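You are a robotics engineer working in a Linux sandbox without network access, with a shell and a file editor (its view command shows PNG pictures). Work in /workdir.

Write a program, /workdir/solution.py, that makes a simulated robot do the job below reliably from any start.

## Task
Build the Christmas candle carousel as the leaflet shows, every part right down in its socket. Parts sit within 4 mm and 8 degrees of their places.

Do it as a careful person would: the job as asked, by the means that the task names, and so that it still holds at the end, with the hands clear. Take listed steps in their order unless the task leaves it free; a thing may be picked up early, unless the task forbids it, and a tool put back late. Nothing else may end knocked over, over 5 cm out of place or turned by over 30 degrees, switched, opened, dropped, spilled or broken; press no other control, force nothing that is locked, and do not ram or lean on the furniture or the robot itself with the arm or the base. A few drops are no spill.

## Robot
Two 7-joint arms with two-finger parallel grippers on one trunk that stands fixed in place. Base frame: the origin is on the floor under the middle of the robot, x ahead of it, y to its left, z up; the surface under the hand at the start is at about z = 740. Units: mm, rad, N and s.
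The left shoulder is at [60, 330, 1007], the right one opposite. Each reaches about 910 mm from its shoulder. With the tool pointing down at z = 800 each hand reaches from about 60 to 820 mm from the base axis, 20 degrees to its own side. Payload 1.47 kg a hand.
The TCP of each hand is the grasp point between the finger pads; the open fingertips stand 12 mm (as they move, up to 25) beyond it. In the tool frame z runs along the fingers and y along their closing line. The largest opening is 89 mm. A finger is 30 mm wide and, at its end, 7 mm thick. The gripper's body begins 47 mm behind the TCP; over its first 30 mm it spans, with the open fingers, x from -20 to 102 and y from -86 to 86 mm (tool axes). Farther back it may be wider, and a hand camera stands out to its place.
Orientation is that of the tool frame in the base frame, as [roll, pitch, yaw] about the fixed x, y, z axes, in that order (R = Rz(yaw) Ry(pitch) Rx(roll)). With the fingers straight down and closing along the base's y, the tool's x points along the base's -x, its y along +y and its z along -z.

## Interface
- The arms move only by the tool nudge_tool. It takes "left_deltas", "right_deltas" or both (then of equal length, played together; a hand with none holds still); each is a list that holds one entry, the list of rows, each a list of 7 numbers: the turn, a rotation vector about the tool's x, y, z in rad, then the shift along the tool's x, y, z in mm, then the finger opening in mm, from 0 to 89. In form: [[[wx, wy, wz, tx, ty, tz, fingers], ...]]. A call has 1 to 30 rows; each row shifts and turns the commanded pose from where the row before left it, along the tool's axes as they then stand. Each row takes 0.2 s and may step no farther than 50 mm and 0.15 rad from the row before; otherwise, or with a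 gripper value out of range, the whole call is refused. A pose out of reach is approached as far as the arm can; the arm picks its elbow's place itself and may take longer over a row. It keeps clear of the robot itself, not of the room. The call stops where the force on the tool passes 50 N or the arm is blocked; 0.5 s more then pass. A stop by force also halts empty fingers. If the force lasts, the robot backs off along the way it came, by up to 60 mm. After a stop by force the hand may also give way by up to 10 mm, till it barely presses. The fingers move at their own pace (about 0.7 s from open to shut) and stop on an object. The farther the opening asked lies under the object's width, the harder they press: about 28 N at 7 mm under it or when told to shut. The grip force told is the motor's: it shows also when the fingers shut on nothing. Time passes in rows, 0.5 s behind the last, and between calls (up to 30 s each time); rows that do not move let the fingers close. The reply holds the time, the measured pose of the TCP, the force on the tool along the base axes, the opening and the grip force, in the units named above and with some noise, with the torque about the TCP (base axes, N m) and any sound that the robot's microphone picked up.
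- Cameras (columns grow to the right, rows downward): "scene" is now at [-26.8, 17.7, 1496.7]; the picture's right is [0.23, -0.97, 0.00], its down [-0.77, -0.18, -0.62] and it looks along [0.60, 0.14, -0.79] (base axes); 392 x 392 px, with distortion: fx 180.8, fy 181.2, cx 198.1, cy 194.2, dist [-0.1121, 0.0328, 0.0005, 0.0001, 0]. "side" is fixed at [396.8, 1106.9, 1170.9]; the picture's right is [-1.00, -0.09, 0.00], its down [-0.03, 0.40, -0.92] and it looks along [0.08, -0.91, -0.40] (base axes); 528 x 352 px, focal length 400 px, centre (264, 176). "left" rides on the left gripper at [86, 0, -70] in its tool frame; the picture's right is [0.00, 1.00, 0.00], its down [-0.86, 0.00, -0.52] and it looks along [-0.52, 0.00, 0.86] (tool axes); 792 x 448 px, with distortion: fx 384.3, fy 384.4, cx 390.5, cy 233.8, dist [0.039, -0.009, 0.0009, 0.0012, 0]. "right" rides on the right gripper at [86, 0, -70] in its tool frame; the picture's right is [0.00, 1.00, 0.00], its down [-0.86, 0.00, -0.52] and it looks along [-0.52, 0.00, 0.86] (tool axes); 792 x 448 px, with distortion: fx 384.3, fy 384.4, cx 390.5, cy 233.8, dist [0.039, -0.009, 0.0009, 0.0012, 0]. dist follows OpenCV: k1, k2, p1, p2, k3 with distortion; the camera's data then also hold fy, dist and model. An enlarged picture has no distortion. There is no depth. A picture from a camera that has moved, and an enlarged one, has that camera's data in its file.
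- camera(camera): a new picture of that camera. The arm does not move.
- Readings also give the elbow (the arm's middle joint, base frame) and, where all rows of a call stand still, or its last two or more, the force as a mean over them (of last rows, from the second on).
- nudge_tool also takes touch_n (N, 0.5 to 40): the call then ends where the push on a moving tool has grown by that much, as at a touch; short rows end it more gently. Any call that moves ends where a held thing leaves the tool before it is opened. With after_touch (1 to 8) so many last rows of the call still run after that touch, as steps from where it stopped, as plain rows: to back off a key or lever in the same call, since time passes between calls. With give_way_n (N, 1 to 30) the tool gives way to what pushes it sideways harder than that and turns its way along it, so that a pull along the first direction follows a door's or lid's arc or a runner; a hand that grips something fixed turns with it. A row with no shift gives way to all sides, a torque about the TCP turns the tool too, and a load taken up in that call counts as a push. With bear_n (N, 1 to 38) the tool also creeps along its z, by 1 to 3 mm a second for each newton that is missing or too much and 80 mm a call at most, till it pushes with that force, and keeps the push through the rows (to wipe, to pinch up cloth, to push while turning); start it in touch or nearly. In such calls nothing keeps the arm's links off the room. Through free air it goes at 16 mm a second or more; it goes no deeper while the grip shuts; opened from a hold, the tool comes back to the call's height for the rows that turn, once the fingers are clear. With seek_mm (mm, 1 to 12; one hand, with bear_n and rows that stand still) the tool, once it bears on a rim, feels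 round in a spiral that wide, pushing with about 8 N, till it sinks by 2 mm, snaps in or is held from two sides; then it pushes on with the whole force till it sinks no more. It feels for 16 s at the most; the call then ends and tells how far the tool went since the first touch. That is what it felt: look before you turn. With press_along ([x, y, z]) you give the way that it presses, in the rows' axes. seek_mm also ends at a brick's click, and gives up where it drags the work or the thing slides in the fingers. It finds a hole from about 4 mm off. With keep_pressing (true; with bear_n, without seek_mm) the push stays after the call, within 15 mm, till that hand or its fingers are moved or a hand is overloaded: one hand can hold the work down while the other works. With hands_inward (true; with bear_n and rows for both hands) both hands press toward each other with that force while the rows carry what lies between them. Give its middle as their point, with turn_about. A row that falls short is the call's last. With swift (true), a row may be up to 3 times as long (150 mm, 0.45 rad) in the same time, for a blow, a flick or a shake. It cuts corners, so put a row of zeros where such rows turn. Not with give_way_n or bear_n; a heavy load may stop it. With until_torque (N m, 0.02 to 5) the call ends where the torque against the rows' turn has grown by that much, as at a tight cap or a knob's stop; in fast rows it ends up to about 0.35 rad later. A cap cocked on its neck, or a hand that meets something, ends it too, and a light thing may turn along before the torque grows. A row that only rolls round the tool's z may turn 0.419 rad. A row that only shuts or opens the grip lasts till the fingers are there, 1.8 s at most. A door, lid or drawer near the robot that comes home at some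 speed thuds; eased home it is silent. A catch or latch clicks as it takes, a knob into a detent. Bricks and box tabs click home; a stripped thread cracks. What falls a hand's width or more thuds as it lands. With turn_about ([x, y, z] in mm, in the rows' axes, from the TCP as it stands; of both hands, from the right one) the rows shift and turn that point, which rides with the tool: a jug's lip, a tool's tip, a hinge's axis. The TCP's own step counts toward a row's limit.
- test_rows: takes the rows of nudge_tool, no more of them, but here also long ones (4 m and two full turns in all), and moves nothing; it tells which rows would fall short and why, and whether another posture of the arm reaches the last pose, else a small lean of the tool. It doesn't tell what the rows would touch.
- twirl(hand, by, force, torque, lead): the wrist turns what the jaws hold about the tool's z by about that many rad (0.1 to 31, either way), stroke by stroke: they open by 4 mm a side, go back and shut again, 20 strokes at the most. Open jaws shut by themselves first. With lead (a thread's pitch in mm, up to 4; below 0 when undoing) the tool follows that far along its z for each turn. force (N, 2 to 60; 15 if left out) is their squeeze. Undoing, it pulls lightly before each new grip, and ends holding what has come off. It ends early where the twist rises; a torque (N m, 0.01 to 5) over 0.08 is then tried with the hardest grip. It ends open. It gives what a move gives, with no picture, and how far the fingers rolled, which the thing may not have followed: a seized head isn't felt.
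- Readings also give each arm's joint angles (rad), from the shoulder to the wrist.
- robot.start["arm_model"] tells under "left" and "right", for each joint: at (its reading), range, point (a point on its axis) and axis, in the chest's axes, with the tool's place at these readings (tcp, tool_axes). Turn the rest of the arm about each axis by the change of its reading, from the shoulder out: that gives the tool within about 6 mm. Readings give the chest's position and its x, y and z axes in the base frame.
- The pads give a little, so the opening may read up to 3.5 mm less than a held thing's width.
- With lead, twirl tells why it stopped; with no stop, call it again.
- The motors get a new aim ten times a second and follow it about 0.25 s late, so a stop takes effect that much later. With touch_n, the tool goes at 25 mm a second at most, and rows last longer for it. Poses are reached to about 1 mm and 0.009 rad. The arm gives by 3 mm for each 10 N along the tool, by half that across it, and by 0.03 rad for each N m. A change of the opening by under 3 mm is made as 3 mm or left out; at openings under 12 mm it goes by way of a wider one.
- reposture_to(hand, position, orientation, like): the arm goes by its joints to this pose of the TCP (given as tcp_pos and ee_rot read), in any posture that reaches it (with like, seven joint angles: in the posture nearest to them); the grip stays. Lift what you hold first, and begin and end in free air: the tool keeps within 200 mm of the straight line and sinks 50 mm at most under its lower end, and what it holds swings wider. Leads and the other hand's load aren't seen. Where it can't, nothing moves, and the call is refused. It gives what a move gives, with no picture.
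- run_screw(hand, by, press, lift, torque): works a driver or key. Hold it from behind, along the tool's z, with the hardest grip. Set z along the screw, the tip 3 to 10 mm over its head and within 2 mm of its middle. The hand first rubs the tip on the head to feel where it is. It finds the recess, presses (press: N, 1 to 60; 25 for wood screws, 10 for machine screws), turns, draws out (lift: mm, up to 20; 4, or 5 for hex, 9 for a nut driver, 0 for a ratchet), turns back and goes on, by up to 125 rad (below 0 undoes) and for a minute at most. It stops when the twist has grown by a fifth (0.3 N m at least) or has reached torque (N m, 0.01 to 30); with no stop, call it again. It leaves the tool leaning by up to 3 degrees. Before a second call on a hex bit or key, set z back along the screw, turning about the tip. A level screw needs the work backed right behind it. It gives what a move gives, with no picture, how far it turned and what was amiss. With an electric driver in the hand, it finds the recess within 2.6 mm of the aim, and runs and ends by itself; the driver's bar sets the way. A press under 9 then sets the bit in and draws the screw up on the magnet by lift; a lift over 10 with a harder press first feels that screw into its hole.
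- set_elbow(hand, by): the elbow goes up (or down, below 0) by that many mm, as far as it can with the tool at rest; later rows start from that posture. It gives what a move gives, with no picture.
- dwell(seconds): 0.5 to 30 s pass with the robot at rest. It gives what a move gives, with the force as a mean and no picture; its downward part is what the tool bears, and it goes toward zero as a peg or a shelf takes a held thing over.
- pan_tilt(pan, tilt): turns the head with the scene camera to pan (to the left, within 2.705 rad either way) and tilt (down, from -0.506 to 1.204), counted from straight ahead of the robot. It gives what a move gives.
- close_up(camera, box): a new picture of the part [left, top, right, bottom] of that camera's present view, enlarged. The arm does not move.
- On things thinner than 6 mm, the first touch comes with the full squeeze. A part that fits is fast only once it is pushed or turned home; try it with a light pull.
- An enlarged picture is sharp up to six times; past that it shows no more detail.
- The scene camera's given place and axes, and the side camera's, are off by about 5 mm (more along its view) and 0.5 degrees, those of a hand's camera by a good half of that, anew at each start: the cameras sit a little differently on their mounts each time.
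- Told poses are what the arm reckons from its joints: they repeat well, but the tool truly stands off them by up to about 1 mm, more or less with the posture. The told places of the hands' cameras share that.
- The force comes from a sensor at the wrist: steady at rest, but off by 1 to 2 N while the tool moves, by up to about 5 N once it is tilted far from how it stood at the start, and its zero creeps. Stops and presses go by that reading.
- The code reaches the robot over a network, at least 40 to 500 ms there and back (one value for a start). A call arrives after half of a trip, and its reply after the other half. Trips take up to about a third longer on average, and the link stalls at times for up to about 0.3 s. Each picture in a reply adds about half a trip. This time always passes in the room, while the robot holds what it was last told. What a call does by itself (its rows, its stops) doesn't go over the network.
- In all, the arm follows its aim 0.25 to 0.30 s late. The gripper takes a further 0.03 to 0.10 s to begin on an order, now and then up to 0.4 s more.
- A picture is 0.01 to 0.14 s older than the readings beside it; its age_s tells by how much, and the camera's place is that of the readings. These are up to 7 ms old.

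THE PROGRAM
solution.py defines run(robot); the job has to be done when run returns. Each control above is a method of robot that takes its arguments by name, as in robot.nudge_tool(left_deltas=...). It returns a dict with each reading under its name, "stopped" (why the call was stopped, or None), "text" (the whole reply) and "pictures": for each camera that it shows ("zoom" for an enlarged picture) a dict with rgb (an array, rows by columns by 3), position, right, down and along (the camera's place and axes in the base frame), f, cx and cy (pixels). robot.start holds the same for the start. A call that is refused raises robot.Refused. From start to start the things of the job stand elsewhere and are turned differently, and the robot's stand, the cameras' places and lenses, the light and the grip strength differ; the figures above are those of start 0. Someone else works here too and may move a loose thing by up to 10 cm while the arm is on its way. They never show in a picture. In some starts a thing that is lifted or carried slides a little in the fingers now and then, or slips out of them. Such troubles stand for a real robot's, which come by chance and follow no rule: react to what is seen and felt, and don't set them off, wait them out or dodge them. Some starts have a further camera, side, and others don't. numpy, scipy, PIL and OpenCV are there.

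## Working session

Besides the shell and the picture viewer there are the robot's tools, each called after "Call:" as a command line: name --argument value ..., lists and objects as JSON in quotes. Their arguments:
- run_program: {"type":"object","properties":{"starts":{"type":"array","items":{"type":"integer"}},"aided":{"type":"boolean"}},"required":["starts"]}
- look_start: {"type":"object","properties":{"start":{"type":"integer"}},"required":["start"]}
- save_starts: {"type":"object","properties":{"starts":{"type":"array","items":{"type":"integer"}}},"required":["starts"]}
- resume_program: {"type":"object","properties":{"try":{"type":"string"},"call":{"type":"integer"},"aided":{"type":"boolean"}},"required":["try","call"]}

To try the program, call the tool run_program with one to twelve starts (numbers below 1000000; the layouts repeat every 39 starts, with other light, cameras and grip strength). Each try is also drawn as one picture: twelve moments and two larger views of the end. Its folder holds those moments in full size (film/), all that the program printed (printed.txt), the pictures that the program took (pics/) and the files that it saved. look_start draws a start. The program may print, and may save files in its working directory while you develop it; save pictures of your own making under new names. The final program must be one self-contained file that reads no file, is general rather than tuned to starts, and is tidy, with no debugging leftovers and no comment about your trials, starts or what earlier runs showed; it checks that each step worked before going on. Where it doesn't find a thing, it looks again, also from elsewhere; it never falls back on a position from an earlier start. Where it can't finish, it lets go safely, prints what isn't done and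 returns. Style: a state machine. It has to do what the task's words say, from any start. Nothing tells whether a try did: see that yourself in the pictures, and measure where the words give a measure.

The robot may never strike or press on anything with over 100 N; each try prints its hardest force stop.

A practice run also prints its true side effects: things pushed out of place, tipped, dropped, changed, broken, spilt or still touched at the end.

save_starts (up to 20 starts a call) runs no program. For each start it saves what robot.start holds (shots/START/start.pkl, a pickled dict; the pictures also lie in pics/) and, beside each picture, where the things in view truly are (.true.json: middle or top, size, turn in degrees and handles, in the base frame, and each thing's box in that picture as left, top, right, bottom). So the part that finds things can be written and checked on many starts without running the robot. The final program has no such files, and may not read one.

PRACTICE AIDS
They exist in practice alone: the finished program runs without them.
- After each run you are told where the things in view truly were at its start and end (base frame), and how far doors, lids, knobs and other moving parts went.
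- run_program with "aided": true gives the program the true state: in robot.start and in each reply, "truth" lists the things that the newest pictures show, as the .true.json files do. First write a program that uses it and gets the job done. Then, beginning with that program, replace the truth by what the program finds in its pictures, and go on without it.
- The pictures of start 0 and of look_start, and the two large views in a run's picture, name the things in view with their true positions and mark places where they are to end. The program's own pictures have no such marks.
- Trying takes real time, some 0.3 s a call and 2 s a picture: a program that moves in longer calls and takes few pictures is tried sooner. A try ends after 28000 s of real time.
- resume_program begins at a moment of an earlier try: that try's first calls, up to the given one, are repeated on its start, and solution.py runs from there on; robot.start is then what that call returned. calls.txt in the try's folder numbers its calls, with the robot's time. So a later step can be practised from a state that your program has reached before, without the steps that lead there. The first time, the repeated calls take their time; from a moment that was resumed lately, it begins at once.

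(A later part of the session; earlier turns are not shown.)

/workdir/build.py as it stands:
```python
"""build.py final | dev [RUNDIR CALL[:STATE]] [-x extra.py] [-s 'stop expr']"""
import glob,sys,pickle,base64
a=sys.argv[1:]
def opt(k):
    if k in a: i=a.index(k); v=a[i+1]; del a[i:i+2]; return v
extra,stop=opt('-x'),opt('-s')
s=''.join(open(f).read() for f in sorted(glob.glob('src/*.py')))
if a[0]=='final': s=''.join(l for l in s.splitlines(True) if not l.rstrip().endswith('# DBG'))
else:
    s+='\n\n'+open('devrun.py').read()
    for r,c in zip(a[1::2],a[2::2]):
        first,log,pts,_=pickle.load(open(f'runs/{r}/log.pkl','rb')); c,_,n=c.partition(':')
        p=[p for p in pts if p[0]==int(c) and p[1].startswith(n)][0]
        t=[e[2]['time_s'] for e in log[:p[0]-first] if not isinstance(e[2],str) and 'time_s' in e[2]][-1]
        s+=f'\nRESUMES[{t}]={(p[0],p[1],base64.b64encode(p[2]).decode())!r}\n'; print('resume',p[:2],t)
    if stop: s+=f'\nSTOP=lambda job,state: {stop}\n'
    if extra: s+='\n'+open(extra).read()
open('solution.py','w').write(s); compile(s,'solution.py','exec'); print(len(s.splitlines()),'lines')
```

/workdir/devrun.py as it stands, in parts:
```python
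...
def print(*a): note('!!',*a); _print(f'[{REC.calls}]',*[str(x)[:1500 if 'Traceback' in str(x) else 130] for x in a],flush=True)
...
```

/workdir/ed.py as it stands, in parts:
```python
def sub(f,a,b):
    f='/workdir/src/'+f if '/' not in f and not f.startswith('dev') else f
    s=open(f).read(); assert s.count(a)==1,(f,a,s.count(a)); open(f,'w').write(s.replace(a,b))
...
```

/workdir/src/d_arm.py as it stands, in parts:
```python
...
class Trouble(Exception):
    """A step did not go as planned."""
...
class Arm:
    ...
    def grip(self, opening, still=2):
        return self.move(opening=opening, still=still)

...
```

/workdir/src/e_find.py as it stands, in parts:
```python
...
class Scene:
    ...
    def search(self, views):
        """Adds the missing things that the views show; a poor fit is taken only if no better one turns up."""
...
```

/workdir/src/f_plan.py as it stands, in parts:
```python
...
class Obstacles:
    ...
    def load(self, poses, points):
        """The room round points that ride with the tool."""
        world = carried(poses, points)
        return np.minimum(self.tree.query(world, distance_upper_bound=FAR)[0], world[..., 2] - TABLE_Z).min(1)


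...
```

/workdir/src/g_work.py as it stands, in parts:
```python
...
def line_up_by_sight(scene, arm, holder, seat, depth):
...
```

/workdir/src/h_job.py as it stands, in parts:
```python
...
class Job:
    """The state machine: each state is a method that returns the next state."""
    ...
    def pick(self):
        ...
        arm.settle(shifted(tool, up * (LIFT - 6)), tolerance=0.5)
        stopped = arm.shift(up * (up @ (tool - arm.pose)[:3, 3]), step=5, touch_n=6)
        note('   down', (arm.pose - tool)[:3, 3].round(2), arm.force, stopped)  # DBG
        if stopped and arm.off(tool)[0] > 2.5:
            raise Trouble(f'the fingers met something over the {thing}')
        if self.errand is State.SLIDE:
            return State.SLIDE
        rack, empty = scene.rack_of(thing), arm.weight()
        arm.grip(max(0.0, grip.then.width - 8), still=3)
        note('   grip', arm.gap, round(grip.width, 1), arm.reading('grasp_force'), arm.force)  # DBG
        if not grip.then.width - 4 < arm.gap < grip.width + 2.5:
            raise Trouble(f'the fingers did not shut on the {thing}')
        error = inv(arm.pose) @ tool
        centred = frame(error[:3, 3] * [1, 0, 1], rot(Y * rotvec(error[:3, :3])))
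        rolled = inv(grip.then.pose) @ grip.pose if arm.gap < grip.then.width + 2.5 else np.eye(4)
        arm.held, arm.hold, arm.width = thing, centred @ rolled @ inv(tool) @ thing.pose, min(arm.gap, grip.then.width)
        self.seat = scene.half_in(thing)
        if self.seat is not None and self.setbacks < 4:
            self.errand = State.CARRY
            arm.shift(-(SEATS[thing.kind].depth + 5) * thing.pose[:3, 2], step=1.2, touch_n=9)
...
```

```bash
cd /workdir && cat src/b_models.py; grep -n "plan vane" -A12 runs/044_start151/notes.txt | sed -n 1,80p | cut -c1-200
```

```text
# ---------------------------------------------------------------- the parts (mm, in their own axes)

TABLE, WOOD, RED, BROWN, BRASS, WHITE, FIR, DARK = range(8)

SOCKET_RADIUS, CUP_RADIUS, RING_RADIUS, HOLE_RADIUS = 69.0, 85.0, 31.0, 21.0
SHAFT_TOP = 185.0
NECK = 5.8 * Z
BLADE = frame(NECK, rot(X * np.radians(28)))


def square(x, y, half):
    return [(x - half, y - half), (x + half, y - half), (x + half, y + half), (x - half, y + half)]


def base_mesh():
    socket = [(11, 20), (11, 32.7), (10, 33.7), (4.15, 33.7), (4.15, 21)]
    cup = [(13.5, 20), (13.5, 20.7), (9.9, 20.7), (9.9, 36), (8.25, 36), (7.6, 35), (7.6, 21)]
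    return Mesh(lathe([(0, 0), (100, 0), (100, 16.8), (97, 20), (0, 20)], BROWN, n=64),
                lathe([(8, 20), (8, 42), (4.2, 42), (2.6, 40), (2.6, 21)], BRASS, n=24),
                *[lathe(socket, RED, at, n=24) for at in ring_of(SOCKET_RADIUS, 4, PI / 4)],
                *[lathe(cup, BRASS, at, n=24) for at in ring_of(CUP_RADIUS, 4)])


def shaft():
    return lathe([(2.35, 60.7), (2.35, SHAFT_TOP - 0.8), (1.6, SHAFT_TOP), (0, SHAFT_TOP)], BRASS, n=16)


def turntable_mesh():
    ring = [(14.05, 30), (14.05, 36.4), (12.4, 36.4), (12.0, 35.6), (12.0, 30)]
    return Mesh(lathe([(0, 0), (1.7, 0), (2.4, 0.8), (2.4, 24)], BRASS, n=12),
                lathe([(0, 24), (48, 24), (48, 29.2), (47.2, 30), (0, 30)], WHITE, n=48),
                lathe([(6.9, 30), (6.9, 58.5), (5, 60.7), (0, 60.7)], WOOD, n=24),
                shaft(), *[lathe(ring, RED, at) for at in ring_of(RING_RADIUS, 3)])


def tree_mesh():
    crown = [(8.8, 10.3), (13.45, 13.2), (13.45, 17.1), (9.8, 25.5), (11.45, 26.3), (11.45, 30.3),
             (8, 39), (9, 41.3), (9, 43.7), (0.75, 59), (0, 59)]
    return Mesh(lathe([(0, 0), (11.1, 0), (11.1, 8.3), (8.8, 10.3)], WOOD, n=24), lathe(crown, FIR, n=24))


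def post_mesh():
    half = [(0, 0), (2.8, 0), (4, 1.2), (4, 12), (8, 12), (8, 20), (5.5, 24.2), (7.85, 29), (5.9, 34.5),
            (6.95, 50), (7.35, 67)]
    return Mesh(lathe(half + [(r, 134 - z) for r, z in half[-2::-1]], WOOD, n=20))


def cross_mesh():
    def boss(hole, radius, at=(0, 0)):
        return lathe([(hole, 12), (hole, 0), (radius, 0), (radius, 12), (hole, 12)], RED, at, n=24)

    arms = [block((11, 60), (-8, 8), (0.1, 11.9), RED, flat(0, 0, 0, PI / 4 + k * PI / 2)) for k in range(4)]
    return Mesh(boss(2.8, 15), *arms, *[boss(4.35, 12.5, at) for at in ring_of(SOCKET_RADIUS, 4, PI / 4)])


def candle_mesh():
    return Mesh(lathe([(0, 0), (6, 0), (6.9, 1), (6.9, 66.9), (4, 70), (0, 70)], RED, n=20),
                lathe([(0.6, 70), (0.6, 77), (0, 77)], WHITE, n=6))


def hub_mesh():
    holes = [patch(square(HOLE_RADIUS, 0, 3.12), 20.02, DARK, flat(0, 0, 0, k * PI / 3)) for k in range(6)]
    return Mesh(lathe([(0, 0), (28, 0), (28, 20), (0, 20)], WOOD, n=48), *holes)


def vane_mesh():
    half = [(30, 11.05), (84.4, 22), (91.4, 21.1), (96.7, 17.3), (99.45, 12.4), (100.15, 7.5)]
    stripe = [(80.1, -17), (87.1, -18), (87.1, 18), (80.1, 17)]
    return Mesh(block((-3.03, 3.03), (-3.03, 3.03), (-13.5, 0), WOOD),
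                block((-3.65, 33.8), (-3.95, 3.95), (0, 11.65), WOOD),
                prism([(x, -y) for x, y in half] + half[::-1], -0.95, 0.95, WOOD, BLADE),
                *[patch(stripe, 0.98, RED, BLADE @ frame(R=rot(X * side))) for side in (0, PI)])


def post_rack_mesh():
    return Mesh(block((-90.3, 90.3), (-42.7, 42.7), (0, 18), WOOD))


def vane_rack_mesh():
    return Mesh(block((-90.4, 90.4), (-25.4, 25.4), (0, 22), WOOD))


def stand_mesh():
    return Mesh(block((-37.7, 37.7), (-37.7, 37.7), (0, 24), WOOD))


def leaflet_mesh():
    board = frame((0, 0, 1), rot(-Y * np.radians(60)))
    return Mesh(block((0, 193), (-210, 210), (0, 2), WHITE), block((0, 297), (-210, 210), (-3, 1), WHITE, board))


def fingertip(gap):
    """How far the fingertips stand beyond the TCP at this opening."""
    return float(np.sqrt(54.9 ** 2 - (gap / 2 - 9) ** 2)) - 29.9


def finger_boxes(gap):
    """One finger's pad, blade, backing, pivot and link, then the other's, as (x, y, z) spans in the tool frame."""
    tip, inner = fingertip(gap) - 0.4, gap / 2
    one = [((-14.3, 14.3), (inner, inner + 2), (tip - 37, tip - 1.2)),
           ((-15, 15), (inner + 2, inner + 7.1), (tip - 37, tip)),
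           ((-10, 10), (inner + 7.1, inner + 13.3), (tip - 37, tip - 12.3)),
           ((-15, 15), (inner, inner + 22), (tip - 56, tip - 35)),
           ((-15, 15), (inner, 55 + 0.36 * gap), (-75, tip - 54))]
    return one + [(xs, (-ys[1], -ys[0]), zs) for xs, ys, zs in one]


def finger_mesh(gap, grow=0.0, pieces=5):
    return Mesh(*[block(*np.add(spans, (-grow, grow)), DARK)
                  for k, spans in enumerate(finger_boxes(gap)) if k % 5 < pieces])


class Kind:
    """A kind of thing: its shape, how many there are, and the ways in which it may stand or lie.

    period is the turn about its own z that leaves it the same (0 if any does). Each rest is a
    rotation and the height at which the thing is best seen from above when it rests so.
    """

    def __init__(self, name, mesh, count, period, rests, slots=()):
        self.name, self.mesh, self.count, self.period, self.slots = name, mesh, count, period, slots
        self.rests = [(self.resting(Rotation.from_euler('xyz', (roll, pitch, 0), degrees=True).as_matrix()), height)
                      for roll, pitch, height in rests]

    def resting(self, R):
        return frame((0, 0, -np.min(self.mesh.V @ R[2])), R)


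TREE = Kind('tree', tree_mesh(), 3, 0, [(0, 0, 20), (0, 99, 15)])
POST = Kind('post', post_mesh(), 4, 0, [(0, 90, 10)])
CANDLE = Kind('candle', candle_mesh(), 4, 0, [(0, 0, 20), (0, 90, 10)])
VANE = Kind('vane', vane_mesh(), 6, 2 * PI, [(-29.4, 10, 12), (-85.7, -9.5, 12), (152, 5.3, 6)])
CROSS = Kind('cross', cross_mesh(), 1, PI / 2, [(0, 0, 10)])
HUB = Kind('hub', hub_mesh(), 1, PI / 3, [(0, 0, 20)])
TURNTABLE = Kind('turntable', turntable_mesh(), 1, 2 * PI / 3, [(0, 0, 30), (0, 26.6, 25), (0, 106.4, 40)])
BASE = Kind('base', base_mesh(), 1, PI / 2, [(0, 0, 20)])
POST_RACK = Kind('post rack', post_rack_mesh(), 1, PI, [(0, 0, 20)],
                 [(kind, frame((x, y, z))) for kind, z in ((POST, 7), (CANDLE, 5))
                  for x in (-69, -23, 23, 69) for y in (-24, 24)])
VANE_RACK = Kind('vane rack', vane_rack_mesh(), 1, PI, [(0, 0, 20)],
                 [(VANE, flat(x, 18 * side, 22.2, side * PI / 2)) for x in (-64, 0, 64) for side in (-1, 1)])
STAND = Kind('stand', stand_mesh(), 1, PI / 2, [(0, 0, 20)])
LEAFLET = Kind('leaflet', leaflet_mesh(), 1, 2 * PI, [(0, 0, 0)])


class Seats:
    """Where a kind of part goes: the kind that holds it, the poses in that one's axes, and how deep it goes in."""

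    def __init__(self, holder, poses, depth):
        self.holder, self.poses, self.depth = holder, poses, depth


SEATS = {
    TURNTABLE: Seats(BASE, [frame((0, 0, 20))], 22),
    TREE: Seats(TURNTABLE, [frame((*at, 30)) for at in ring_of(RING_RADIUS, 3)], 6.4),
    POST: Seats(BASE, [frame((*at, 21.7)) for at in ring_of(SOCKET_RADIUS, 4, PI / 4)], 12),
    CROSS: Seats(BASE, [frame((0, 0, 143.7))], 12),
    CANDLE: Seats(BASE, [frame((*at, 20)) for at in ring_of(CUP_RADIUS, 4)], 16),
    HUB: Seats(CROSS, [frame((0, 0, 47.3))], 14),
    VANE: Seats(HUB, [flat(0, 0, 0, k * PI / 3) @ frame((HOLE_RADIUS, 0, 20.1)) for k in range(6)], 13.5)}
397:   plan vane at [500, -168, 762] right CARRY 7.9 lean 10 cost 3.3
398-   travel left 2 0.02 [0.24 0.  ]
399-   felt 8 0.17 [0.24 0.  ]
400-   travel right 2 0.08 [0.48 0.  ]
401-   found vane at [500, -168, 762] [ 0.24 -0.1  -0.67] [ 0.5 -1.7 -0.5] z 761.43 0.85 0.94 431
402-   settle 2 [-0.47 -0.02  0.66] 0.0066
403-   down [0.15 0.32 0.14] [-0.1 -0.3  0.8] None
404-   grip 8.1 7.9 21.4 [ 0.  -0.1  0.7]
405-   drawn 0.02 0.2
406-   lifted 8.1 [ 0.  -0.1  0.2] 0.5
407-   slid? 0.85 0.72 0.83 0.73 [-0.   0.8 -0.6]
408-   hold [ 0.11 -0.06  0.91] [0.  2.7 0.1] 0.85 0.72 0.97 97
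409-[447] CARRY t=813 real=1125
--
424:   plan vane at [786, -114, 746] right CARRY 7.9 lean -10 cost 3.2
425-   felt 20 0.02 [0.4 0. ]
426-   travel right 4 0.02 [0.4 0. ]
427-   found vane at [786, -114, 746] [-1.09 -1.42  1.94] [-0.9 -0.1 -0.8] z 755.02 0.74 0.91 476
428-   settle 4 [-0.46 -0.14  0.02] 0.0043
429-   down [-0.52 -0.07  1.03] [ 0.  -0.3  0.2] None
430-   grip 8.1 7.9 21.9 [-0.3 -0.9  2.8]
431-   lifted 8.1 [-0.2 -0.2  0.2] -0.0
432-   slid? 0.79 0.61 0.86 0.72 [ 0.6  0.4 -0.5]
433-   hold [-0.29  0.07  0.57] [-0.6 -0.5  0.1] 0.79 0.61 0.75 165
434-[472] CARRY t=856 real=1170
435-   travel right 4 0.01 [0.95 0.  ]
436-[475] INSERT t=863 real=1177
--
468:   plan vane at [553, -1, 746] right CARRY 7.9 lean 0 cost 4.3
469-   felt 20 0.03 [0.37 0.  ]
470-   travel right 4 0.03 [0.37 0.  ]
471-   found vane at [553, -1, 746] [-1.02  0.75 -0.21] [-0.1 -0.1  0.6] z 753.22 0.87 0.94 426
472-   settle 2 [-0.28 -0.35 -0.37] 0.0079
473-   down [-0.25  0.04 -0.23] [ 0.3 -0.4  0.8] None
474-   grip 8.1 7.9 22.2 [ 0.3 -0.3  0.6]
475-   lifted 8.1 [ 0.  -0.1  0.6] 0.1
476-   slid? 0.84 0.73 0.84 0.73 [-0. -0. -0.]
477-   hold [-0.97 -0.03  0.63] [-0.2  0.8 -0.2] 0.84 0.73 1.0 102
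478-[523] CARRY t=939 real=1300
479-   travel right 4 0.05 [0.73 0.  ]
480-[525] INSERT t=943 real=1304
--
496:   plan vane at [703, -16, 746] right CARRY 7.9 lean 0 cost 4.4
497-   felt 20 0.01 [0.22 0.  ]
498-   travel right 4 0.01 [0.22 0.  ]
499-   found vane at [703, -16, 746] [ 0.6  -0.07  0.07] [0.2 0.2 0.7] z 753.56 0.92 0.93 161
500-   settle 2 [ 0.14 -0.26 -0.31] 0.0031
501-   down [ 0.66  0.19 -0.06] [ 0.  -0.2  0.5] None
502-   grip 8.1 7.9 21.6 [-0.2 -0.2  0.7]
503-   lifted 8.1 [ 0.1 -0.3  0.8] -0.4
504-   slid? 0.7 0.47 0.76 0.63 [ 0.7  1.2 -1.8]
505-   hold [-0.02  0.15 -0.51] [-1.   0.3 -0.1] 0.7 0.47 0.84 105
506-[556] CARRY t=996 real=1390
507-   travel right 4 0.01 [0.64 0.01]
508-[560] INSERT t=1003 real=1399
--
528:   plan vane at [597, -272, 746] left CARRY 7.9 lean 0 cost 3.5
529-   travel right 2 0.01 [0.24 0.01]
530-   felt 4 0.13 [0.7 0. ]
531-   travel left 2 0.08 [0.48 0.  ]
532-   found vane at [597, -272, 746] [-0.67 -0.7   1.25] [-0.3  0.  -0.7] z 754.24 0.76 0.93 421
533-   settle 4 [ 0.27 -0.42  0.7 ] 0.0038
534-   down [0.39 0.79 0.39] [-0.4 -0.9  0. ] None
535-   grip 8.1 7.9 21.8 [-0.5 -0.8  0. ]
536-   lifted 8.1 [-0.4 -1.   0.5] -0.5
537-   slid? 0.78 0.6 0.78 0.61 [-0.1  0.1  0.1]
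538-   hold [-0.58 -0.26  0.1 ] [ 1.2 -0.1 -0.5] 0.78 0.6 0.95 112
539-[603] CARRY t=1080 real=1499
540-   travel left 4 0.01 [0.72 0.01]
--
558:   plan vane at [431, 3, 746] right SET_DOWN 14.0 lean -10 cost 6.8
559-   travel left 2 0.03 [0.33 0.01]
560-   posture [-0.18  0.    0.19  0.   -0.02 -0.    0.02]
561-   felt 6 0.34 [0.73 0.  ]
562-   travel right 2 0.04 [0.66 0.01]
563-   found vane at [431, 3, 746] [-0.39  0.18  0.47] [ 0.5 -0.1  0.1] z 753.4 0.77 0.91 666
564-   settle 2 [-0.01 -0.17 -0.41] 0.0024
565-   down [-0.48  0.23 -1.1 ] [-0.1 -0.2  0.7] None
566-   grip 12.4 14.0 0.0 [-0.4 -0.4  0.2]
567-   lifted 8.1 [-0.2 -0.1  0.4] 0.4
```

```bash
cd /workdir && ls runs | wc -l; grep -l "passed its limit" runs/*/calls.txt runs/*/notes.txt runs/*/printed.txt 2>/dev/null | head -30; head -3 runs/044_start151/calls.txt; cat > t60.py <<'E'
import pickle,glob,sys,re
for d in sorted(glob.glob('runs/0[2-4]*')):
    try: first,log,pts,_=pickle.load(open(d+'/log.pkl','rb'))
    except Exception as e: continue
    for i,(n,kw,r) in enumerate(log):
        if isinstance(r,str): continue
        s=r.get('stopped')
        if s and 'limit' in s:
            c=first+i+1
            st=[p[1] for p in pts if p[0]<c][-1]
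            print(d,c,st,n,re.search(r'at (\d+) N',s).group(1) if re.search(r'at (\d+) N',s) else s[:80],flush=True)
E
timeout 560 python t60.py
```

```text
140
runs/033_start86/notes.txt
runs/033_start86/printed.txt
1 1.1 s nudge_tool
2 2.5 s nudge_tool
3 4.1 s nudge_tool
runs/033_start86 252 PICK reposture_to 80
runs/033_start86 447 PICK nudge_tool 56
runs/044_start151 635 PICK nudge_tool 50
```

```bash
cd /workdir && cp -r src tmp/src_ctx11a && cat > e26.py <<'E'
from ed import *
sub('src/h_job.py',"""        arm.grip(max(0.0, grip.then.width - 8), still=3)
""","""        stopped = arm.grip(max(0.0, grip.then.width - 8), still=3)
""")
sub('src/h_job.py',"""        if not grip.then.width - 4 < arm.gap < grip.width + 2.5:
""","""        if stopped or not grip.then.width - 4 < arm.gap < grip.width + 2.5:
""")
E
python e26.py && diff -r src tmp/src_ctx11a; grep -n "^\[" runs/044_start151/notes.txt | cut -c1-60 | sed -n 1,140p | awk '{printf "%s %s %s | ",$1,$2,$3} END{print ""}'; ls *.py
```

```text
diff -r src/h_job.py tmp/src_ctx11a/h_job.py
180c180
<         stopped = arm.grip(max(0.0, grip.then.width - 8), still=3)
---
>         arm.grip(max(0.0, grip.then.width - 8), still=3)
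182c182
<         if stopped or not grip.then.width - 4 < arm.gap < grip.width + 2.5:
---
>         if not grip.then.width - 4 < arm.gap < grip.width + 2.5:
1:[0] START t=0 | 4:[8] SURVEY t=15 | 17:[33] CHOOSE t=56 | 18:[33] PICK t=56 | 28:[45] CARRY t=104 | 30:[46] INSERT t=107 | 40:[58] RELEASE t=124 | 44:[61] CHOOSE t=128 | 45:[61] PICK t=128 | 54:[72] CARRY t=150 | 56:[76] INSERT t=156 | 64:[82] RELEASE t=167 | 68:[85] CHOOSE t=170 | 69:[85] PICK t=170 | 78:[97] CARRY t=193 | 80:[99] INSERT t=197 | 87:[104] RELEASE t=206 | 91:[107] CHOOSE t=209 | 92:[107] PICK t=209 | 102:[118] CARRY t=231 | 104:[121] INSERT t=237 | 111:[129] RELEASE t=250 | 115:[132] CHOOSE t=253 | 116:[132] PICK t=253 | 127:[151] CARRY t=286 | 129:[153] INSERT t=290 | 136:[158] RELEASE t=297 | 140:[161] CHOOSE t=300 | 141:[161] PICK t=300 | 151:[174] CARRY t=320 | 153:[175] INSERT t=323 | 160:[180] RELEASE t=330 | 164:[183] CHOOSE t=333 | 165:[183] PICK t=333 | 175:[195] CARRY t=352 | 177:[199] INSERT t=361 | 185:[205] RELEASE t=369 | 189:[208] CHOOSE t=373 | 190:[208] PICK t=373 | 200:[219] CARRY t=392 | 202:[222] INSERT t=396 | 209:[229] RELEASE t=406 | 213:[232] CHOOSE t=409 | 214:[232] PICK t=409 | 225:[243] CARRY t=426 | 228:[247] INSERT t=435 | 239:[261] RELEASE t=471 | 243:[264] CHOOSE t=475 | 244:[264] PICK t=475 | 254:[279] CARRY t=500 | 256:[282] INSERT t=506 | 266:[293] RELEASE t=521 | 270:[296] CHOOSE t=524 | 271:[296] PICK t=524 | 281:[307] CARRY t=543 | 283:[310] INSERT t=550 | 290:[315] RELEASE t=558 | 294:[318] CHOOSE t=561 | 295:[318] PICK t=561 | 305:[331] CARRY t=584 | 307:[332] INSERT t=587 | 314:[338] RELEASE t=597 | 318:[341] CHOOSE t=600 | 319:[341] PICK t=600 | 329:[353] CARRY t=620 | 331:[357] INSERT t=631 | 339:[362] RELEASE t=640 | 343:[365] CHOOSE t=643 | 344:[365] PICK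 t=643 | 349:[370] RECOVER t=653 | 350:[372] SURVEY t=658 | 367:[399] CHOOSE t=706 | 368:[399] PICK t=706 | 379:[413] CARRY t=754 | 381:[415] INSERT t=758 | 391:[426] RELEASE t=774 | 395:[429] CHOOSE t=776 | 396:[429] PICK t=776 | 409:[447] CARRY t=813 | 411:[450] INSERT t=819 | 418:[455] RELEASE t=827 | 422:[458] CHOOSE t=830 | 423:[458] PICK t=830 | 434:[472] CARRY t=856 | 436:[475] INSERT t=863 | 462:[506] RELEASE t=907 | 466:[509] CHOOSE t=910 | 467:[509] PICK t=910 | 478:[523] CARRY t=939 | 480:[525] INSERT t=943 | 490:[541] RELEASE t=964 | 494:[544] CHOOSE t=967 | 495:[544] PICK t=967 | 506:[556] CARRY t=996 | 508:[560] INSERT t=1003 | 522:[580] RELEASE t=1032 | 526:[583] CHOOSE t=1035 | 527:[583] PICK t=1035 | 539:[603] CARRY t=1080 | 541:[606] INSERT t=1087 | 552:[617] RELEASE t=1104 | 556:[620] CHOOSE t=1107 | 557:[620] PICK t=1107 | 568:[637] SET_DOWN t=1155 | 572:[643] RELEASE t=1170 | 574:[648] CHOOSE t=1175 | 575:[648] PICK t=1175 | 587:[666] CARRY t=1208 | 589:[670] INSERT t=1216 | 613:[698] RELEASE t=1261 | 617:[701] CHOOSE t=1264 | 618:[701] INSPECT t=1264 | 635:[730] REPORT t=1343 | 
build.py
dev.py
devrun.py
dry.py
e1.py
e10.py
e11.py
e12.py
e13.py
e14.py
e15.py
e16.py
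e17.py
e2.py
e20.py
e21.py
e22.py
e23.py
e24.py
e25.py
e26.py
e3.py
e4.py
e5.py
e6.py
e7.py
e8.py
e9.py
ed.py
explib.py
fin.py
hv.py
lg.py
lv.py
mont.py
mv.py
off.py
ov.py
pm.py
rot.py
rp.py
solution.py
st.py
sv.py
t1.py
t10.py
t11.py
t12.py
t13.py
t14.py
t15.py
t16.py
t17.py
t18.py
t19.py
t2.py
t20.py
t21.py
t22.py
t23.py
t24.py
t25.py
t26.py
t27.py
t28.py
t29.py
t3.py
t30.py
t31.py
t32.py
t33.py
t34.py
t35.py
t36.py
t37.py
t38.py
t39.py
t4.py
t40.py
t41.py
t42.py
t43.py
t44.py
t45.py
t46.py
t47.py
t48.py
t49.py
t5.py
t50.py
t51.py
t52.py
t53.py
t54.py
t55.py
t56.py
t6.py
t60.py
t7.py
t8.py
t9.py
topmap.py
x1.py
x2.py
x3.py
xdrop.py
zv.py
```

```bash
cd /workdir && cat > x4.py <<'E'
Job.PATIENCE=1
def enter(scene,arm,holder,seat,depth):
    line_up_by_sight(scene,arm,holder,seat,depth)
    raise Trouble('staged failure')
E
python build.py dev 044_start151 76 -x x4.py
```

```text
resume (76, 'INSERT') 156.2
2589 lines
```

Call:
resume_program --try "044_start151" --call 76

```text
start 151: the program ran to its end; ended at 189 s after 16 calls; force stops 0; side effects: none; picture: runs/045_start151/film.png
truly, at the start (base frame, mm): carousel base middle [523.0, 173.0, 761.0], turned -89.0 degrees; carousel post middle [613.0, 494.0, 814.0], turned -96.0 degrees; small red candle middle [565.0, 499.0, 783.0], turned -96.0 degrees; carousel post middle [608.0, 449.0, 814.0], turned -96.0 degrees; small red candle middle [560.0, 454.0, 783.0], turned -96.0 degrees; carousel post middle [603.0, 403.0, 814.0], turned -96.0 degrees; small red candle middle [555.0, 408.0, 783.0], turned -96.0 degrees; carousel post middle [598.0, 357.0, 814.0], turned -96.0 degrees; small red candle middle [550.0, 362.0, 783.0], turned -96.0 degrees; carousel turntable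 middle [393.0, 364.0, 837.0], turned -101.0 degrees; little fir tree middle [357.0, 252.0, 769.0], turned -90.0 degrees; little fir tree middle [373.0, 101.0, 769.0], turned -120.0 degrees; little fir tree middle [415.0, -273.0, 769.0], turned -35.0 degrees; carousel cross middle [496.0, 611.0, 746.0], turned -177.0 degrees; carousel hub middle [368.0, -176.0, 750.0], turned -55.0 degrees; carousel vane middle [431.0, 3.0, 746.0], turned -42.0 degrees
truly, at the end (base frame, mm): carousel base middle [523.0, 173.0, 761.0], turned -89.0 degrees; carousel post middle [613.0, 494.0, 814.0], turned -96.0 degrees; small red candle middle [565.0, 499.0, 783.0], turned -96.0 degrees; carousel post middle [608.0, 449.0, 814.0], turned -96.0 degrees; small red candle middle [560.0, 454.0, 783.0], turned -96.0 degrees; carousel post middle [603.0, 403.0, 814.0], turned -96.0 degrees; small red candle middle [555.0, 408.0, 783.0], turned -96.0 degrees; carousel post middle [598.0, 357.0, 814.0], turned -96.0 degrees; small red candle middle [550.0, 362.0, 783.0], turned -96.0 degrees; carousel turntable middle [523.0, 173.0, 853.0], turned -119.0 degrees; little fir tree middle [357.0, 252.0, 769.0], turned -90.0 degrees; little fir tree middle [494.0, 32.0, 769.0], turned -117.0 degrees; little fir tree middle [415.0, -273.0, 769.0], turned -35.0 degrees; carousel cross middle [496.0, 611.0, 746.0], turned -177.0 degrees; carousel hub middle [368.0, -176.0, 750.0], turned -55.0 degrees; carousel vane middle [431.0, 3.0, 746.0], turned -42.0 degrees
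[80] INSERT: staged failure
[92] Not done, still to be built in: 3 x tree, 4 x post, 1 x cross, 4 x candle, 1 x hub, 6 x vane
```

```bash
cd /workdir && cat > x5.py <<'E'
Job.PATIENCE=1
def _carry(self): raise Trouble('staged failure')
Job.carry=_carry
Job.resting_poses=lambda self: iter(())
E
python build.py dev 044_start151 72 -x x5.py
```

```text
resume (72, 'CARRY') 149.9
2589 lines
```

Call:
resume_program --try "044_start151" --call 72

```text
start 151: the program ran to its end; ended at 164 s after 8 calls; force stops 0; side effects: none; picture: runs/046_start151/film.png
truly, at the start (base frame, mm): carousel base middle [523.0, 173.0, 761.0], turned -89.0 degrees; carousel post middle [613.0, 494.0, 814.0], turned -96.0 degrees; small red candle middle [565.0, 499.0, 783.0], turned -96.0 degrees; carousel post middle [608.0, 449.0, 814.0], turned -96.0 degrees; small red candle middle [560.0, 454.0, 783.0], turned -96.0 degrees; carousel post middle [603.0, 403.0, 814.0], turned -96.0 degrees; small red candle middle [555.0, 408.0, 783.0], turned -96.0 degrees; carousel post middle [598.0, 357.0, 814.0], turned -96.0 degrees; small red candle middle [550.0, 362.0, 783.0], turned -96.0 degrees; carousel turntable middle [393.0, 364.0, 837.0], turned -101.0 degrees; little fir tree middle [357.0, 252.0, 769.0], turned -90.0 degrees; little fir tree middle [373.0, 101.0, 769.0], turned -120.0 degrees; little fir tree middle [415.0, -273.0, 769.0], turned -35.0 degrees; carousel cross middle [496.0, 611.0, 746.0], turned -177.0 degrees; carousel hub middle [368.0, -176.0, 750.0], turned -55.0 degrees; carousel vane middle [431.0, 3.0, 746.0], turned -42.0 degrees
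truly, at the end (base frame, mm): carousel base middle [523.0, 173.0, 761.0], turned -89.0 degrees; carousel post middle [613.0, 494.0, 814.0], turned -96.0 degrees; small red candle middle [565.0, 499.0, 783.0], turned -96.0 degrees; carousel post middle [608.0, 449.0, 814.0], turned -96.0 degrees; small red candle middle [560.0, 454.0, 783.0], turned -96.0 degrees; carousel post middle [603.0, 403.0, 814.0], turned -96.0 degrees; small red candle middle [555.0, 408.0, 783.0], turned -96.0 degrees; carousel post middle [598.0, 357.0, 814.0], turned -96.0 degrees; small red candle middle [550.0, 362.0, 783.0], turned -96.0 degrees; carousel turntable middle [523.0, 173.0, 853.0], turned -119.0 degrees; little fir tree middle [357.0, 252.0, 769.0], turned -90.0 degrees; little fir tree middle [373.0, 100.0, 769.0], turned -119.0 degrees; little fir tree middle [415.0, -273.0, 769.0], turned -35.0 degrees; carousel cross middle [496.0, 611.0, 746.0], turned -177.0 degrees; carousel hub middle [368.0, -176.0, 750.0], turned -55.0 degrees; carousel vane middle [431.0, 3.0, 746.0], turned -42.0 degrees
[72] CARRY: staged failure
[72] GIVE_UP: there is no place to set the tree down
[80] Not done, still to be built in: 3 x tree, 4 x post, 1 x cross, 4 x candle, 1 x hub, 6 x vane
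```

```bash
cd /workdir && python build.py final && cp solution.py tmp/final_v1.py && awk 'length>120' solution.py | wc -l; grep -n -i "DBG\|note(\|checkpoint\|pickle\|open(\|traceback\|trial\|start [0-9]\|earlier run" solution.py; python -m pyflakes solution.py 2>&1 | head; sed -n 1,182p solution.py
```

```text
2485 lines
0
python3.13: No module named pyflakes
"""Builds the Christmas candle carousel with two arms, by their hand cameras and wrist forces.

The hands look the table over and fit a model of each part to the pictures. In the leaflet's order (turntable, trees,
posts, cross, candles, hub, vanes) each part is then picked up, measured in the fingers, lined up over its seat, pressed
down and checked by sight. A step that fails leads to a fresh look at the table. Job, at the end, is the state machine.

Poses are 4 x 4 matrices in the base frame; units are mm, rad and N.
"""
import copy
import enum
import functools
import itertools

import cv2
import numpy as np
from scipy import ndimage
from scipy.spatial import cKDTree
from scipy.spatial.transform import Rotation

PI = np.pi
X, Y, Z = np.eye(3)


# ---------------------------------------------------------------- rigid motions

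def rot(vector):
    return Rotation.from_rotvec(vector).as_matrix()


def rotvec(R):
    return Rotation.from_matrix(R).as_rotvec()


def frame(p=(0, 0, 0), R=None):
    T = np.eye(4)
    T[:3, 3] = p
    if R is not None:
        T[:3, :3] = R
    return T


def flat(x, y, z, yaw=0.0):
    return frame((x, y, z), rot(Z * yaw))


def inv(T):
    return frame(-T[:3, :3].T @ T[:3, 3], T[:3, :3].T)


def apply(T, points):
    return np.asarray(points, float) @ T[:3, :3].T + T[:3, 3]


def carried(poses, points):
    """The points as they lie at each of the poses."""
    return points @ poses[:, :3, :3].transpose(0, 2, 1) + poses[:, None, :3, 3]


def shifted(T, by):
    return frame(T[:3, 3] + by, T[:3, :3])


def turned(T, vector, about):
    """T turned by a rotation vector about a point."""
    R = rot(vector)
    return frame(about + R @ (T[:3, 3] - about), R @ T[:3, :3])


def unit(v):
    return v / np.maximum(np.linalg.norm(v, axis=-1, keepdims=True), 1e-12)


def norm(v):
    return float(np.linalg.norm(v))


def heading(angle):
    return np.array([np.cos(angle), np.sin(angle), 0.0])


def bearing_of(v):
    return float(np.arctan2(v[1], v[0]))


def wrap(angle, period=2 * PI):
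    return (angle + period / 2) % period - period / 2


def angle_between(a, b):
    return float(np.arctan2(norm(np.cross(a, b)), np.dot(a, b)))


def swing(a, b):
    """The shortest rotation vector that takes direction a to b."""
    return unit(np.cross(a, b)) * angle_between(a, b)


# ---------------------------------------------------------------- meshes

class Mesh:
    """Triangles with a material each, and the edges that can show in a picture."""

    def __init__(self, *pieces):
        starts = np.cumsum([0] + [len(p[0]) for p in pieces])
        self.V = np.vstack([p[0] for p in pieces])
        self.pieces = pieces
        self.F = np.vstack([p[1] + s for p, s in zip(pieces, starts)])
        self.material = np.concatenate([np.full(len(p[1]), p[2]) for p in pieces])
        a, b, c = (self.V[self.F[:, k]] for k in range(3))
        across = np.cross(b - a, c - a)
        self.area = np.linalg.norm(across, axis=1) / 2
        self.normal = unit(across)
        faces = {}
        for k, (i, j, m) in enumerate(self.F):
            if self.area[k] > 1e-6:
                for edge in ((i, j), (j, m), (m, i)):
                    faces.setdefault((min(edge), max(edge)), []).append(k)
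        self.E = np.array(list(faces))
        self.sides = np.array([(f[0], f[-1]) for f in faces.values()])
        bend = np.sum(self.normal[self.sides[:, 0]] * self.normal[self.sides[:, 1]], 1)
        self.crease = (bend < 0.8) | (self.sides[:, 0] == self.sides[:, 1])
        self.middle = (self.V.min(0) + self.V.max(0)) / 2
        self.radius = np.linalg.norm(self.V - self.middle, axis=1).max()
        self.samples = {}

    def surface(self, spacing):
        """Points spread over the surface, with the face that each lies on."""
        if spacing not in self.samples:
            random = np.random.default_rng(0)
            count = int(12 * self.area.sum() / spacing ** 2) + 1
            face = random.choice(len(self.F), count, p=self.area / self.area.sum())
            points = np.einsum('nk,nkd->nd', random.dirichlet([1, 1, 1], count), self.V[self.F[face]])
            _, keep = np.unique(np.round(points / spacing), axis=0, return_index=True)
            self.samples[spacing] = points[keep], face[keep]
        return self.samples[spacing]


def lathe(profile, material, at=(0, 0), n=32):
    """A solid of revolution; the profile (radius, z) runs outward along the bottom and then up."""
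    a = np.arange(n) * 2 * PI / n
    grow = 2 / (1 + np.cos(PI / n))
    V = np.vstack([np.c_[at[0] + grow * r * np.cos(a), at[1] + grow * r * np.sin(a), np.full(n, z)]
                   for r, z in profile])
    i, j = np.arange(n), (np.arange(n) + 1) % n
    F = []
    for k in range(len(profile) - 1):
        low, high = k * n, k * n + n
        if profile[k][0] == 0:
            F.append(np.c_[np.full(n, low), high + j, high + i])
        elif profile[k + 1][0] == 0:
            F.append(np.c_[low + i, low + j, np.full(n, high)])
        else:
            F += [np.c_[low + i, low + j, high + j], np.c_[low + i, high + j, high + i]]
    return V, np.vstack(F), material


def prism(outline, low, high, material, T=np.eye(4)):
    """An upright prism on a counter-clockwise outline that can be seen whole from its middle."""
    outline = np.asarray(outline, float)
    n = len(outline)
    ring = np.vstack([outline, outline.mean(0)])
    V = np.vstack([np.c_[ring, np.full(n + 1, low)], np.c_[ring, np.full(n + 1, high)]])
    i, j, m = np.arange(n), (np.arange(n) + 1) % n, np.full(n, n)
    up = n + 1
    F = np.vstack([np.c_[m, j, i], np.c_[i, j, j + up], np.c_[i, j + up, i + up], np.c_[m, i, j] + up])
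    return apply(T, V), F, material


def block(xs, ys, zs, material, T=np.eye(4)):
    return prism([(xs[0], ys[0]), (xs[1], ys[0]), (xs[1], ys[1]), (xs[0], ys[1])], *zs, material, T)


def patch(outline, z, material, T=np.eye(4)):
    """A mark on a face that looks up, such as a stripe or the mouth of a hole."""
    n = len(outline)
    V = np.c_[np.asarray(outline, float), np.full(n, z)]
    return apply(T, V), np.c_[np.zeros(n - 2, int), np.arange(1, n - 1), np.arange(2, n)], material


def ring_of(radius, count, phase=0.0):
    return [radius * heading(phase + 2 * PI * k / count)[:2] for k in range(count)]
```

```bash
cd /workdir && grep -v "# DBG$" src/c_fit.py
```

```text
# ---------------------------------------------------------------- pictures and edge fitting

# Colours against the table's green: the logarithms of red / green, blue / green and brightness.
SWATCHES = np.array([
    (TABLE, 0, 0, 0), (TABLE, 0, 0, 0.3), (TABLE, -0.02, -0.03, -0.5), (TABLE, 0, -0.05, -1),
    (WOOD, 0.35, -0.11, 0.5), (WOOD, 0.4, -0.2, 0.1), (WOOD, 0.38, -0.24, -0.4),
    (RED, 0.8, 0.16, 0), (RED, 1.2, 0.15, -0.6), (RED, 0.6, 0.15, 0.2), (RED, 0.9, 0.1, -1),
    (BROWN, 0.62, -0.22, -0.15), (BROWN, 0.55, -0.1, 0.05), (BROWN, 0.68, -0.25, -0.8),
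    (BRASS, 0.42, -0.9, 0), (BRASS, 0.38, -0.6, 0.3), (BRASS, 0.4, -0.7, -0.7),
    (WHITE, 0.24, 0.13, 0.6), (WHITE, 0.24, 0.13, 0.1),
    (FIR, -0.42, -0.37, -0.45), (FIR, -0.3, -0.3, -0.9),
    (DARK, 0.22, 0.14, -1.2), (DARK, 0.22, 0.14, -0.6)])


class Camera:
    """What has been learnt about a hand camera: how it sits on its mount and how it sees the table."""

    def __init__(self, mount):
        self.mount, self.correction = mount, np.eye(4)
        self.greens = []

    def note_green(self, rgb):
        red, green, blue = np.log(rgb[::8, ::8].reshape(-1, 3) + 4.0).T
        table = (green - (red + blue) / 2 > 0.1) & (green > max(np.median(green) - 0.5, 3.5)) & (green > red - 0.02)
        if table.mean() > 0.15:
            self.greens.append([np.median(c[table]) for c in (red, green, blue)])

    def materials(self, rgb):
        """The likeliest material at each pixel."""
        level = np.log(cv2.GaussianBlur(rgb.astype(np.float32), (0, 0), 0.8) + 4) - np.median(self.greens, 0)
        colour = level @ np.array([[1, 0, 0], [-1, -1, 0.3], [0, 1, 0]])
        swatches = SWATCHES[:, 1:] * [1, 1, 0.3]
        return SWATCHES[np.argmax(colour @ swatches.T - 0.5 * np.sum(swatches ** 2, 1), -1), 0].astype(np.uint8)


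class View:
    """An undistorted picture from a hand camera, with the poses of the camera and the fingers."""

    def __init__(self, picture, camera, tool, gap, load=()):
        self.rgb = np.ascontiguousarray(picture['rgb'])
        self.f = picture['f']
        self.centre = np.array([picture['cx'], picture['cy']]) - 0.5
        self.size = np.array(self.rgb.shape[1::-1])
        self.told, self.camera, self.tool, self.gap = tool @ camera.mount, camera, tool, gap
        self.screens = [(finger_mesh(gap, 1.2), tool), *load]
        self.blurs = {}

    @property
    def T(self):
        return self.told @ self.camera.correction

    def materials(self):
        return self.camera.materials(self.rgb)

    def cover(self, bodies):
        """For each material, the pixels in which it shows on these bodies."""
        masks = np.zeros((DARK + 1, *self.rgb.shape[:2]), np.uint8)
        for mesh, pose in bodies:
            for vertices, _, material in mesh.pieces:
                seen = apply(inv(self.T) @ pose, vertices)
                if seen[:, 2].max() > 20:
                    seen[:, 2] = np.maximum(seen[:, 2], 10)
                    outline = cv2.convexHull(np.round(self.pixels(seen)).astype(np.int32))
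                    cv2.fillConvexPoly(masks[material], outline, 1)
        return masks > 0

    def pixels(self, seen):
        return self.f * seen[..., :2] / np.maximum(seen[..., 2:], 1.0) + self.centre

    def project(self, points):
        return self.pixels(apply(inv(self.T), points))

    def inside(self, uv, border=0):
        return np.all((uv >= border) & (uv <= self.size - 1 - border), axis=-1)

    def scale_at(self, point):
        """Pixels to the millimetre."""
        return self.f / max(apply(inv(self.T), point)[2], 20.0)

    def sample(self, uv, blur):
        if blur not in self.blurs:
            smooth = cv2.GaussianBlur(self.rgb.astype(np.float32), (0, 0), blur)
            self.blurs[blur] = np.sqrt(smooth / (smooth.mean() + 1) + 0.05)
        return np.stack([ndimage.map_coordinates(self.blurs[blur][..., k], [uv[..., 1], uv[..., 0]],
                                                 order=1, mode='nearest') for k in range(3)], -1)

    def hidden(self, seen, bodies):
        """Which of these points, in camera axes, lie behind one of the bodies (mesh, pose)."""
        out = np.zeros(len(seen), bool)
        ray = seen[:, :2] / seen[:, 2:]
        for mesh, pose in bodies if len(seen) else ():
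            T = inv(self.T) @ pose
            middle = apply(T, mesh.middle)
            if np.linalg.norm(np.cross(unit(seen), middle), axis=1).min() > mesh.radius:
                continue
            corners = apply(T, mesh.V)[mesh.F]
            normal = mesh.normal @ T[:3, :3].T
            level = np.sum(normal * corners[:, 0], 1)
            front = (level < 0) & (corners[..., 2].min(1) > 5)
            corners, normal, level = corners[front], normal[front], level[front]
            shape = corners[..., :2] / corners[..., 2:]
            low, high = shape.min(1), shape.max(1)
            i, k = np.nonzero((ray[:, None, 0] >= low[:, 0]) & (ray[:, None, 0] <= high[:, 0])
                              & (ray[:, None, 1] >= low[:, 1]) & (ray[:, None, 1] <= high[:, 1]))
            d = shape[k] - ray[i, None]
            e = np.roll(d, -1, axis=1)
            within = np.all(d[..., 0] * e[..., 1] - d[..., 1] * e[..., 0] <= 0, axis=1)
            toward = np.sum(normal[k] * seen[i], 1)
            before = (toward - level[k] < -0.25)
            out[i[within & before]] = True
        return out


def contour(view, mesh, pose, others=(), count=500):
    """Visible points of the mesh's outline and creases, and the direction of each one's edge."""
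    T = inv(view.T) @ pose
    eye = inv(T)[:3, 3]
    front = np.sum(mesh.normal * (eye - mesh.V[mesh.F[:, 0]]), 1) > 0
    one, two = front[mesh.sides[:, 0]], front[mesh.sides[:, 1]]
    edges = np.nonzero((one != two) | (mesh.crease & one))[0]
    ends = view.pixels(apply(T, mesh.V[mesh.E[edges]]))
    length = np.minimum(np.linalg.norm(ends[:, 1] - ends[:, 0], axis=1), 3000) + 1e-9
    run = np.cumsum(length)
    marks = np.arange(1.0, run[-1], max(run[-1] / (2 * count), 3.0))
    k = np.searchsorted(run, marks)
    edge, along = edges[k], 1 - (run[k] - marks) / length[k]
    a, b = mesh.V[mesh.E[edge, 0]], mesh.V[mesh.E[edge, 1]]
    points = a + (b - a) * along[:, None]
    seen = apply(T, points)
    keep = np.nonzero((seen[:, 2] > 20) & view.inside(view.pixels(seen), 4))[0]
    keep = keep[~view.hidden(seen[keep], [(mesh, pose), *others, *view.screens])]
    return points[keep], unit(b - a)[keep]


def edge_normals(view, pose, points, directions):
    uv = view.project(apply(pose, points))
    tangent = unit(view.project(apply(pose, points + 0.1 * directions)) - uv)
    return uv, np.c_[-tangent[:, 1], tangent[:, 0]]


def find_edges(view, uv, normal, reach):
    """The offset of the likeliest picture edge along each normal, and how clear it is (0 to 1)."""
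    pitch = max(0.5, reach / 14)
    blur = 1.0 if reach < 8 else 1.6
    offsets = np.arange(-np.ceil(reach / pitch) - 2, np.ceil(reach / pitch) + 2.5) * pitch
    tangent = np.c_[normal[:, 1], -normal[:, 0]]
    line = uv[:, None] + offsets[:, None] * normal[:, None]
    colour = sum(view.sample(line + side * tangent[:, None], blur) for side in (-1.5, 0, 1.5)) / 3
    slope = np.linalg.norm(colour[:, 2:] - colour[:, :-2], axis=2) / (2 * pitch)
    left, mid, right = slope[:, :-2], slope[:, 1:-1], slope[:, 2:]
    offsets = offsets[2:-2]
    merit = np.where((mid >= left) & (mid > right), np.sqrt(mid), 0) / (1 + 2 * (offsets / reach) ** 2)
    rows, best = np.arange(len(uv)), merit.argmax(1)
    a, b, c = left[rows, best], mid[rows, best], right[rows, best]
    found = offsets[best] + pitch * np.clip((a - c) / np.minimum(2 * (a - 2 * b + c), -1e-9), -0.5, 0.5)
    clear = np.clip((b - 0.006) / 0.02, 0, 1) * (merit[rows, best] > 0)
    return found, clear


def edge_misses(view, seen, normal, target):
    """By how many pixels each point misses its edge, and how that changes as the point moves."""
    depth = seen[:, 2:]
    slope = np.c_[normal, -np.sum(normal * seen[:, :2] / depth, 1)] * view.f / depth
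    return np.sum(normal * (target - view.pixels(seen)), 1), slope


class Fit:
    """A fitted pose and the edges that its outline met.

    share tells how much of the outline was found, crosswise how much of what runs across the picture.
    """

    def __init__(self, pose, share=0.0, crosswise=0.0, points=0, matches=()):
        self.pose, self.share, self.crosswise, self.points, self.matches = pose, share, crosswise, points, matches


def fit_pose(mesh, pose, views, spread, reach=3.0, others=(), pivot=None, expected=None, axes=np.eye(3)):
    """Moves the pose until the mesh's edges lie on the pictures' edges.

    spread holds how far the pose may lie from the expected one: three turns (rad) and three
    shifts (mm) of the pivot along the axes. reach (mm) is how far edges are sought at first.
    """
    pivot = mesh.middle if pivot is None else pivot
    expected = pose if expected is None else expected
    axes = np.kron(np.eye(2), axes)
    prior = axes @ np.diag(1 / np.asarray(spread, float) ** 2) @ axes.T
    for width in (reach, reach * 0.7, reach * 0.45, reach * 0.25, reach * 0.12, 0, 0):
        matches = []
        for view in views:
            points, directions = contour(view, mesh, pose, others)
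            if len(points):
                uv, normal = edge_normals(view, pose, points, directions)
                pixels = max(width * view.scale_at(apply(pose, pivot)), 2.5)
                found, clear = find_edges(view, uv, normal, pixels)
                matches.append((view, points, normal, uv + found[:, None] * normal, clear, pixels))
        if not matches:
            return Fit(pose)
        for _ in range(4):
            centre = apply(pose, pivot)
            information = prior.copy()
            pull = prior @ np.r_[rotvec(expected[:3, :3] @ pose[:3, :3].T), apply(expected, pivot) - centre]
            met = []
            for view, points, normal, target, clear, pixels in matches:
                world = apply(pose, points)
                miss, slope = edge_misses(view, apply(inv(view.T), world), normal, target)
                slope = slope @ view.T[:3, :3].T
                J = np.c_[np.cross(world - centre, slope), slope]
                scale = pixels / 3.5
                weight = clear / (1 + (miss / scale) ** 2) ** 2 / (2 * scale) ** 2
                information += J.T @ (J * weight[:, None])
                pull += J.T @ (miss * weight)
                met.append((clear > 0.1) & (np.abs(miss) < max(1.4, 0.2 * view.scale_at(centre))))
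            step = np.linalg.solve(information, pull)
            pose = shifted(turned(pose, step[:3], centre), step[3:])
    met, across = np.concatenate(met), np.concatenate([match[2][:, 1] ** 2 for match in matches])
    return Fit(pose, met.mean(), met @ across / (across.sum() + 3), len(met), matches)


def slide_to_edges(view, mesh, pose, spread, reach, others=()):
    """Shifts the pose by up to reach mm across the picture, to where its outline meets most edges."""
    points, directions = contour(view, mesh, pose, others, count=200)
    if len(points) < 10:
        return pose
    uv, normal = edge_normals(view, pose, points, directions)
    centre = apply(pose, points).mean(0)
    pixels = reach * view.scale_at(centre)
    pitch = max(1.0, pixels / 16)
    smooth = cv2.GaussianBlur(view.rgb.astype(np.float32), (0, 0), max(1.0, 0.6 * pitch))
    smooth = np.sqrt(smooth / (smooth.mean() + 1) + 0.05)
    gy, gx = np.gradient(smooth, axis=(0, 1))
    steps = np.arange(-np.ceil(pixels / pitch), np.ceil(pixels / pitch) + 1) * pitch
    grid = np.array(list(itertools.product(steps, steps)))
    u, v = np.moveaxis(np.clip(np.round(uv + grid[:, None]).astype(int), 0, view.size - 1), -1, 0)
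    across = np.linalg.norm(gx[v, u] * normal[:, :1] + gy[v, u] * normal[:, 1:], axis=-1)
    along = np.linalg.norm(gx[v, u] * normal[:, 1:] - gy[v, u] * normal[:, :1], axis=-1)
    score = np.clip(across - along, 0, 0.05 / max(1.0, 0.6 * pitch)).mean(1)
    best = grid[np.argmax(score * (1 - 0.1 * np.sum(grid ** 2, 1) / pixels ** 2))]
    J = (view.project(centre + np.eye(3)) - view.project(centre)).T
    cover = np.diag(np.asarray(spread[3:], float) ** 2)
    return shifted(pose, cover @ J.T @ np.linalg.solve(J @ cover @ J.T + 0.25 * np.eye(2), best))
```

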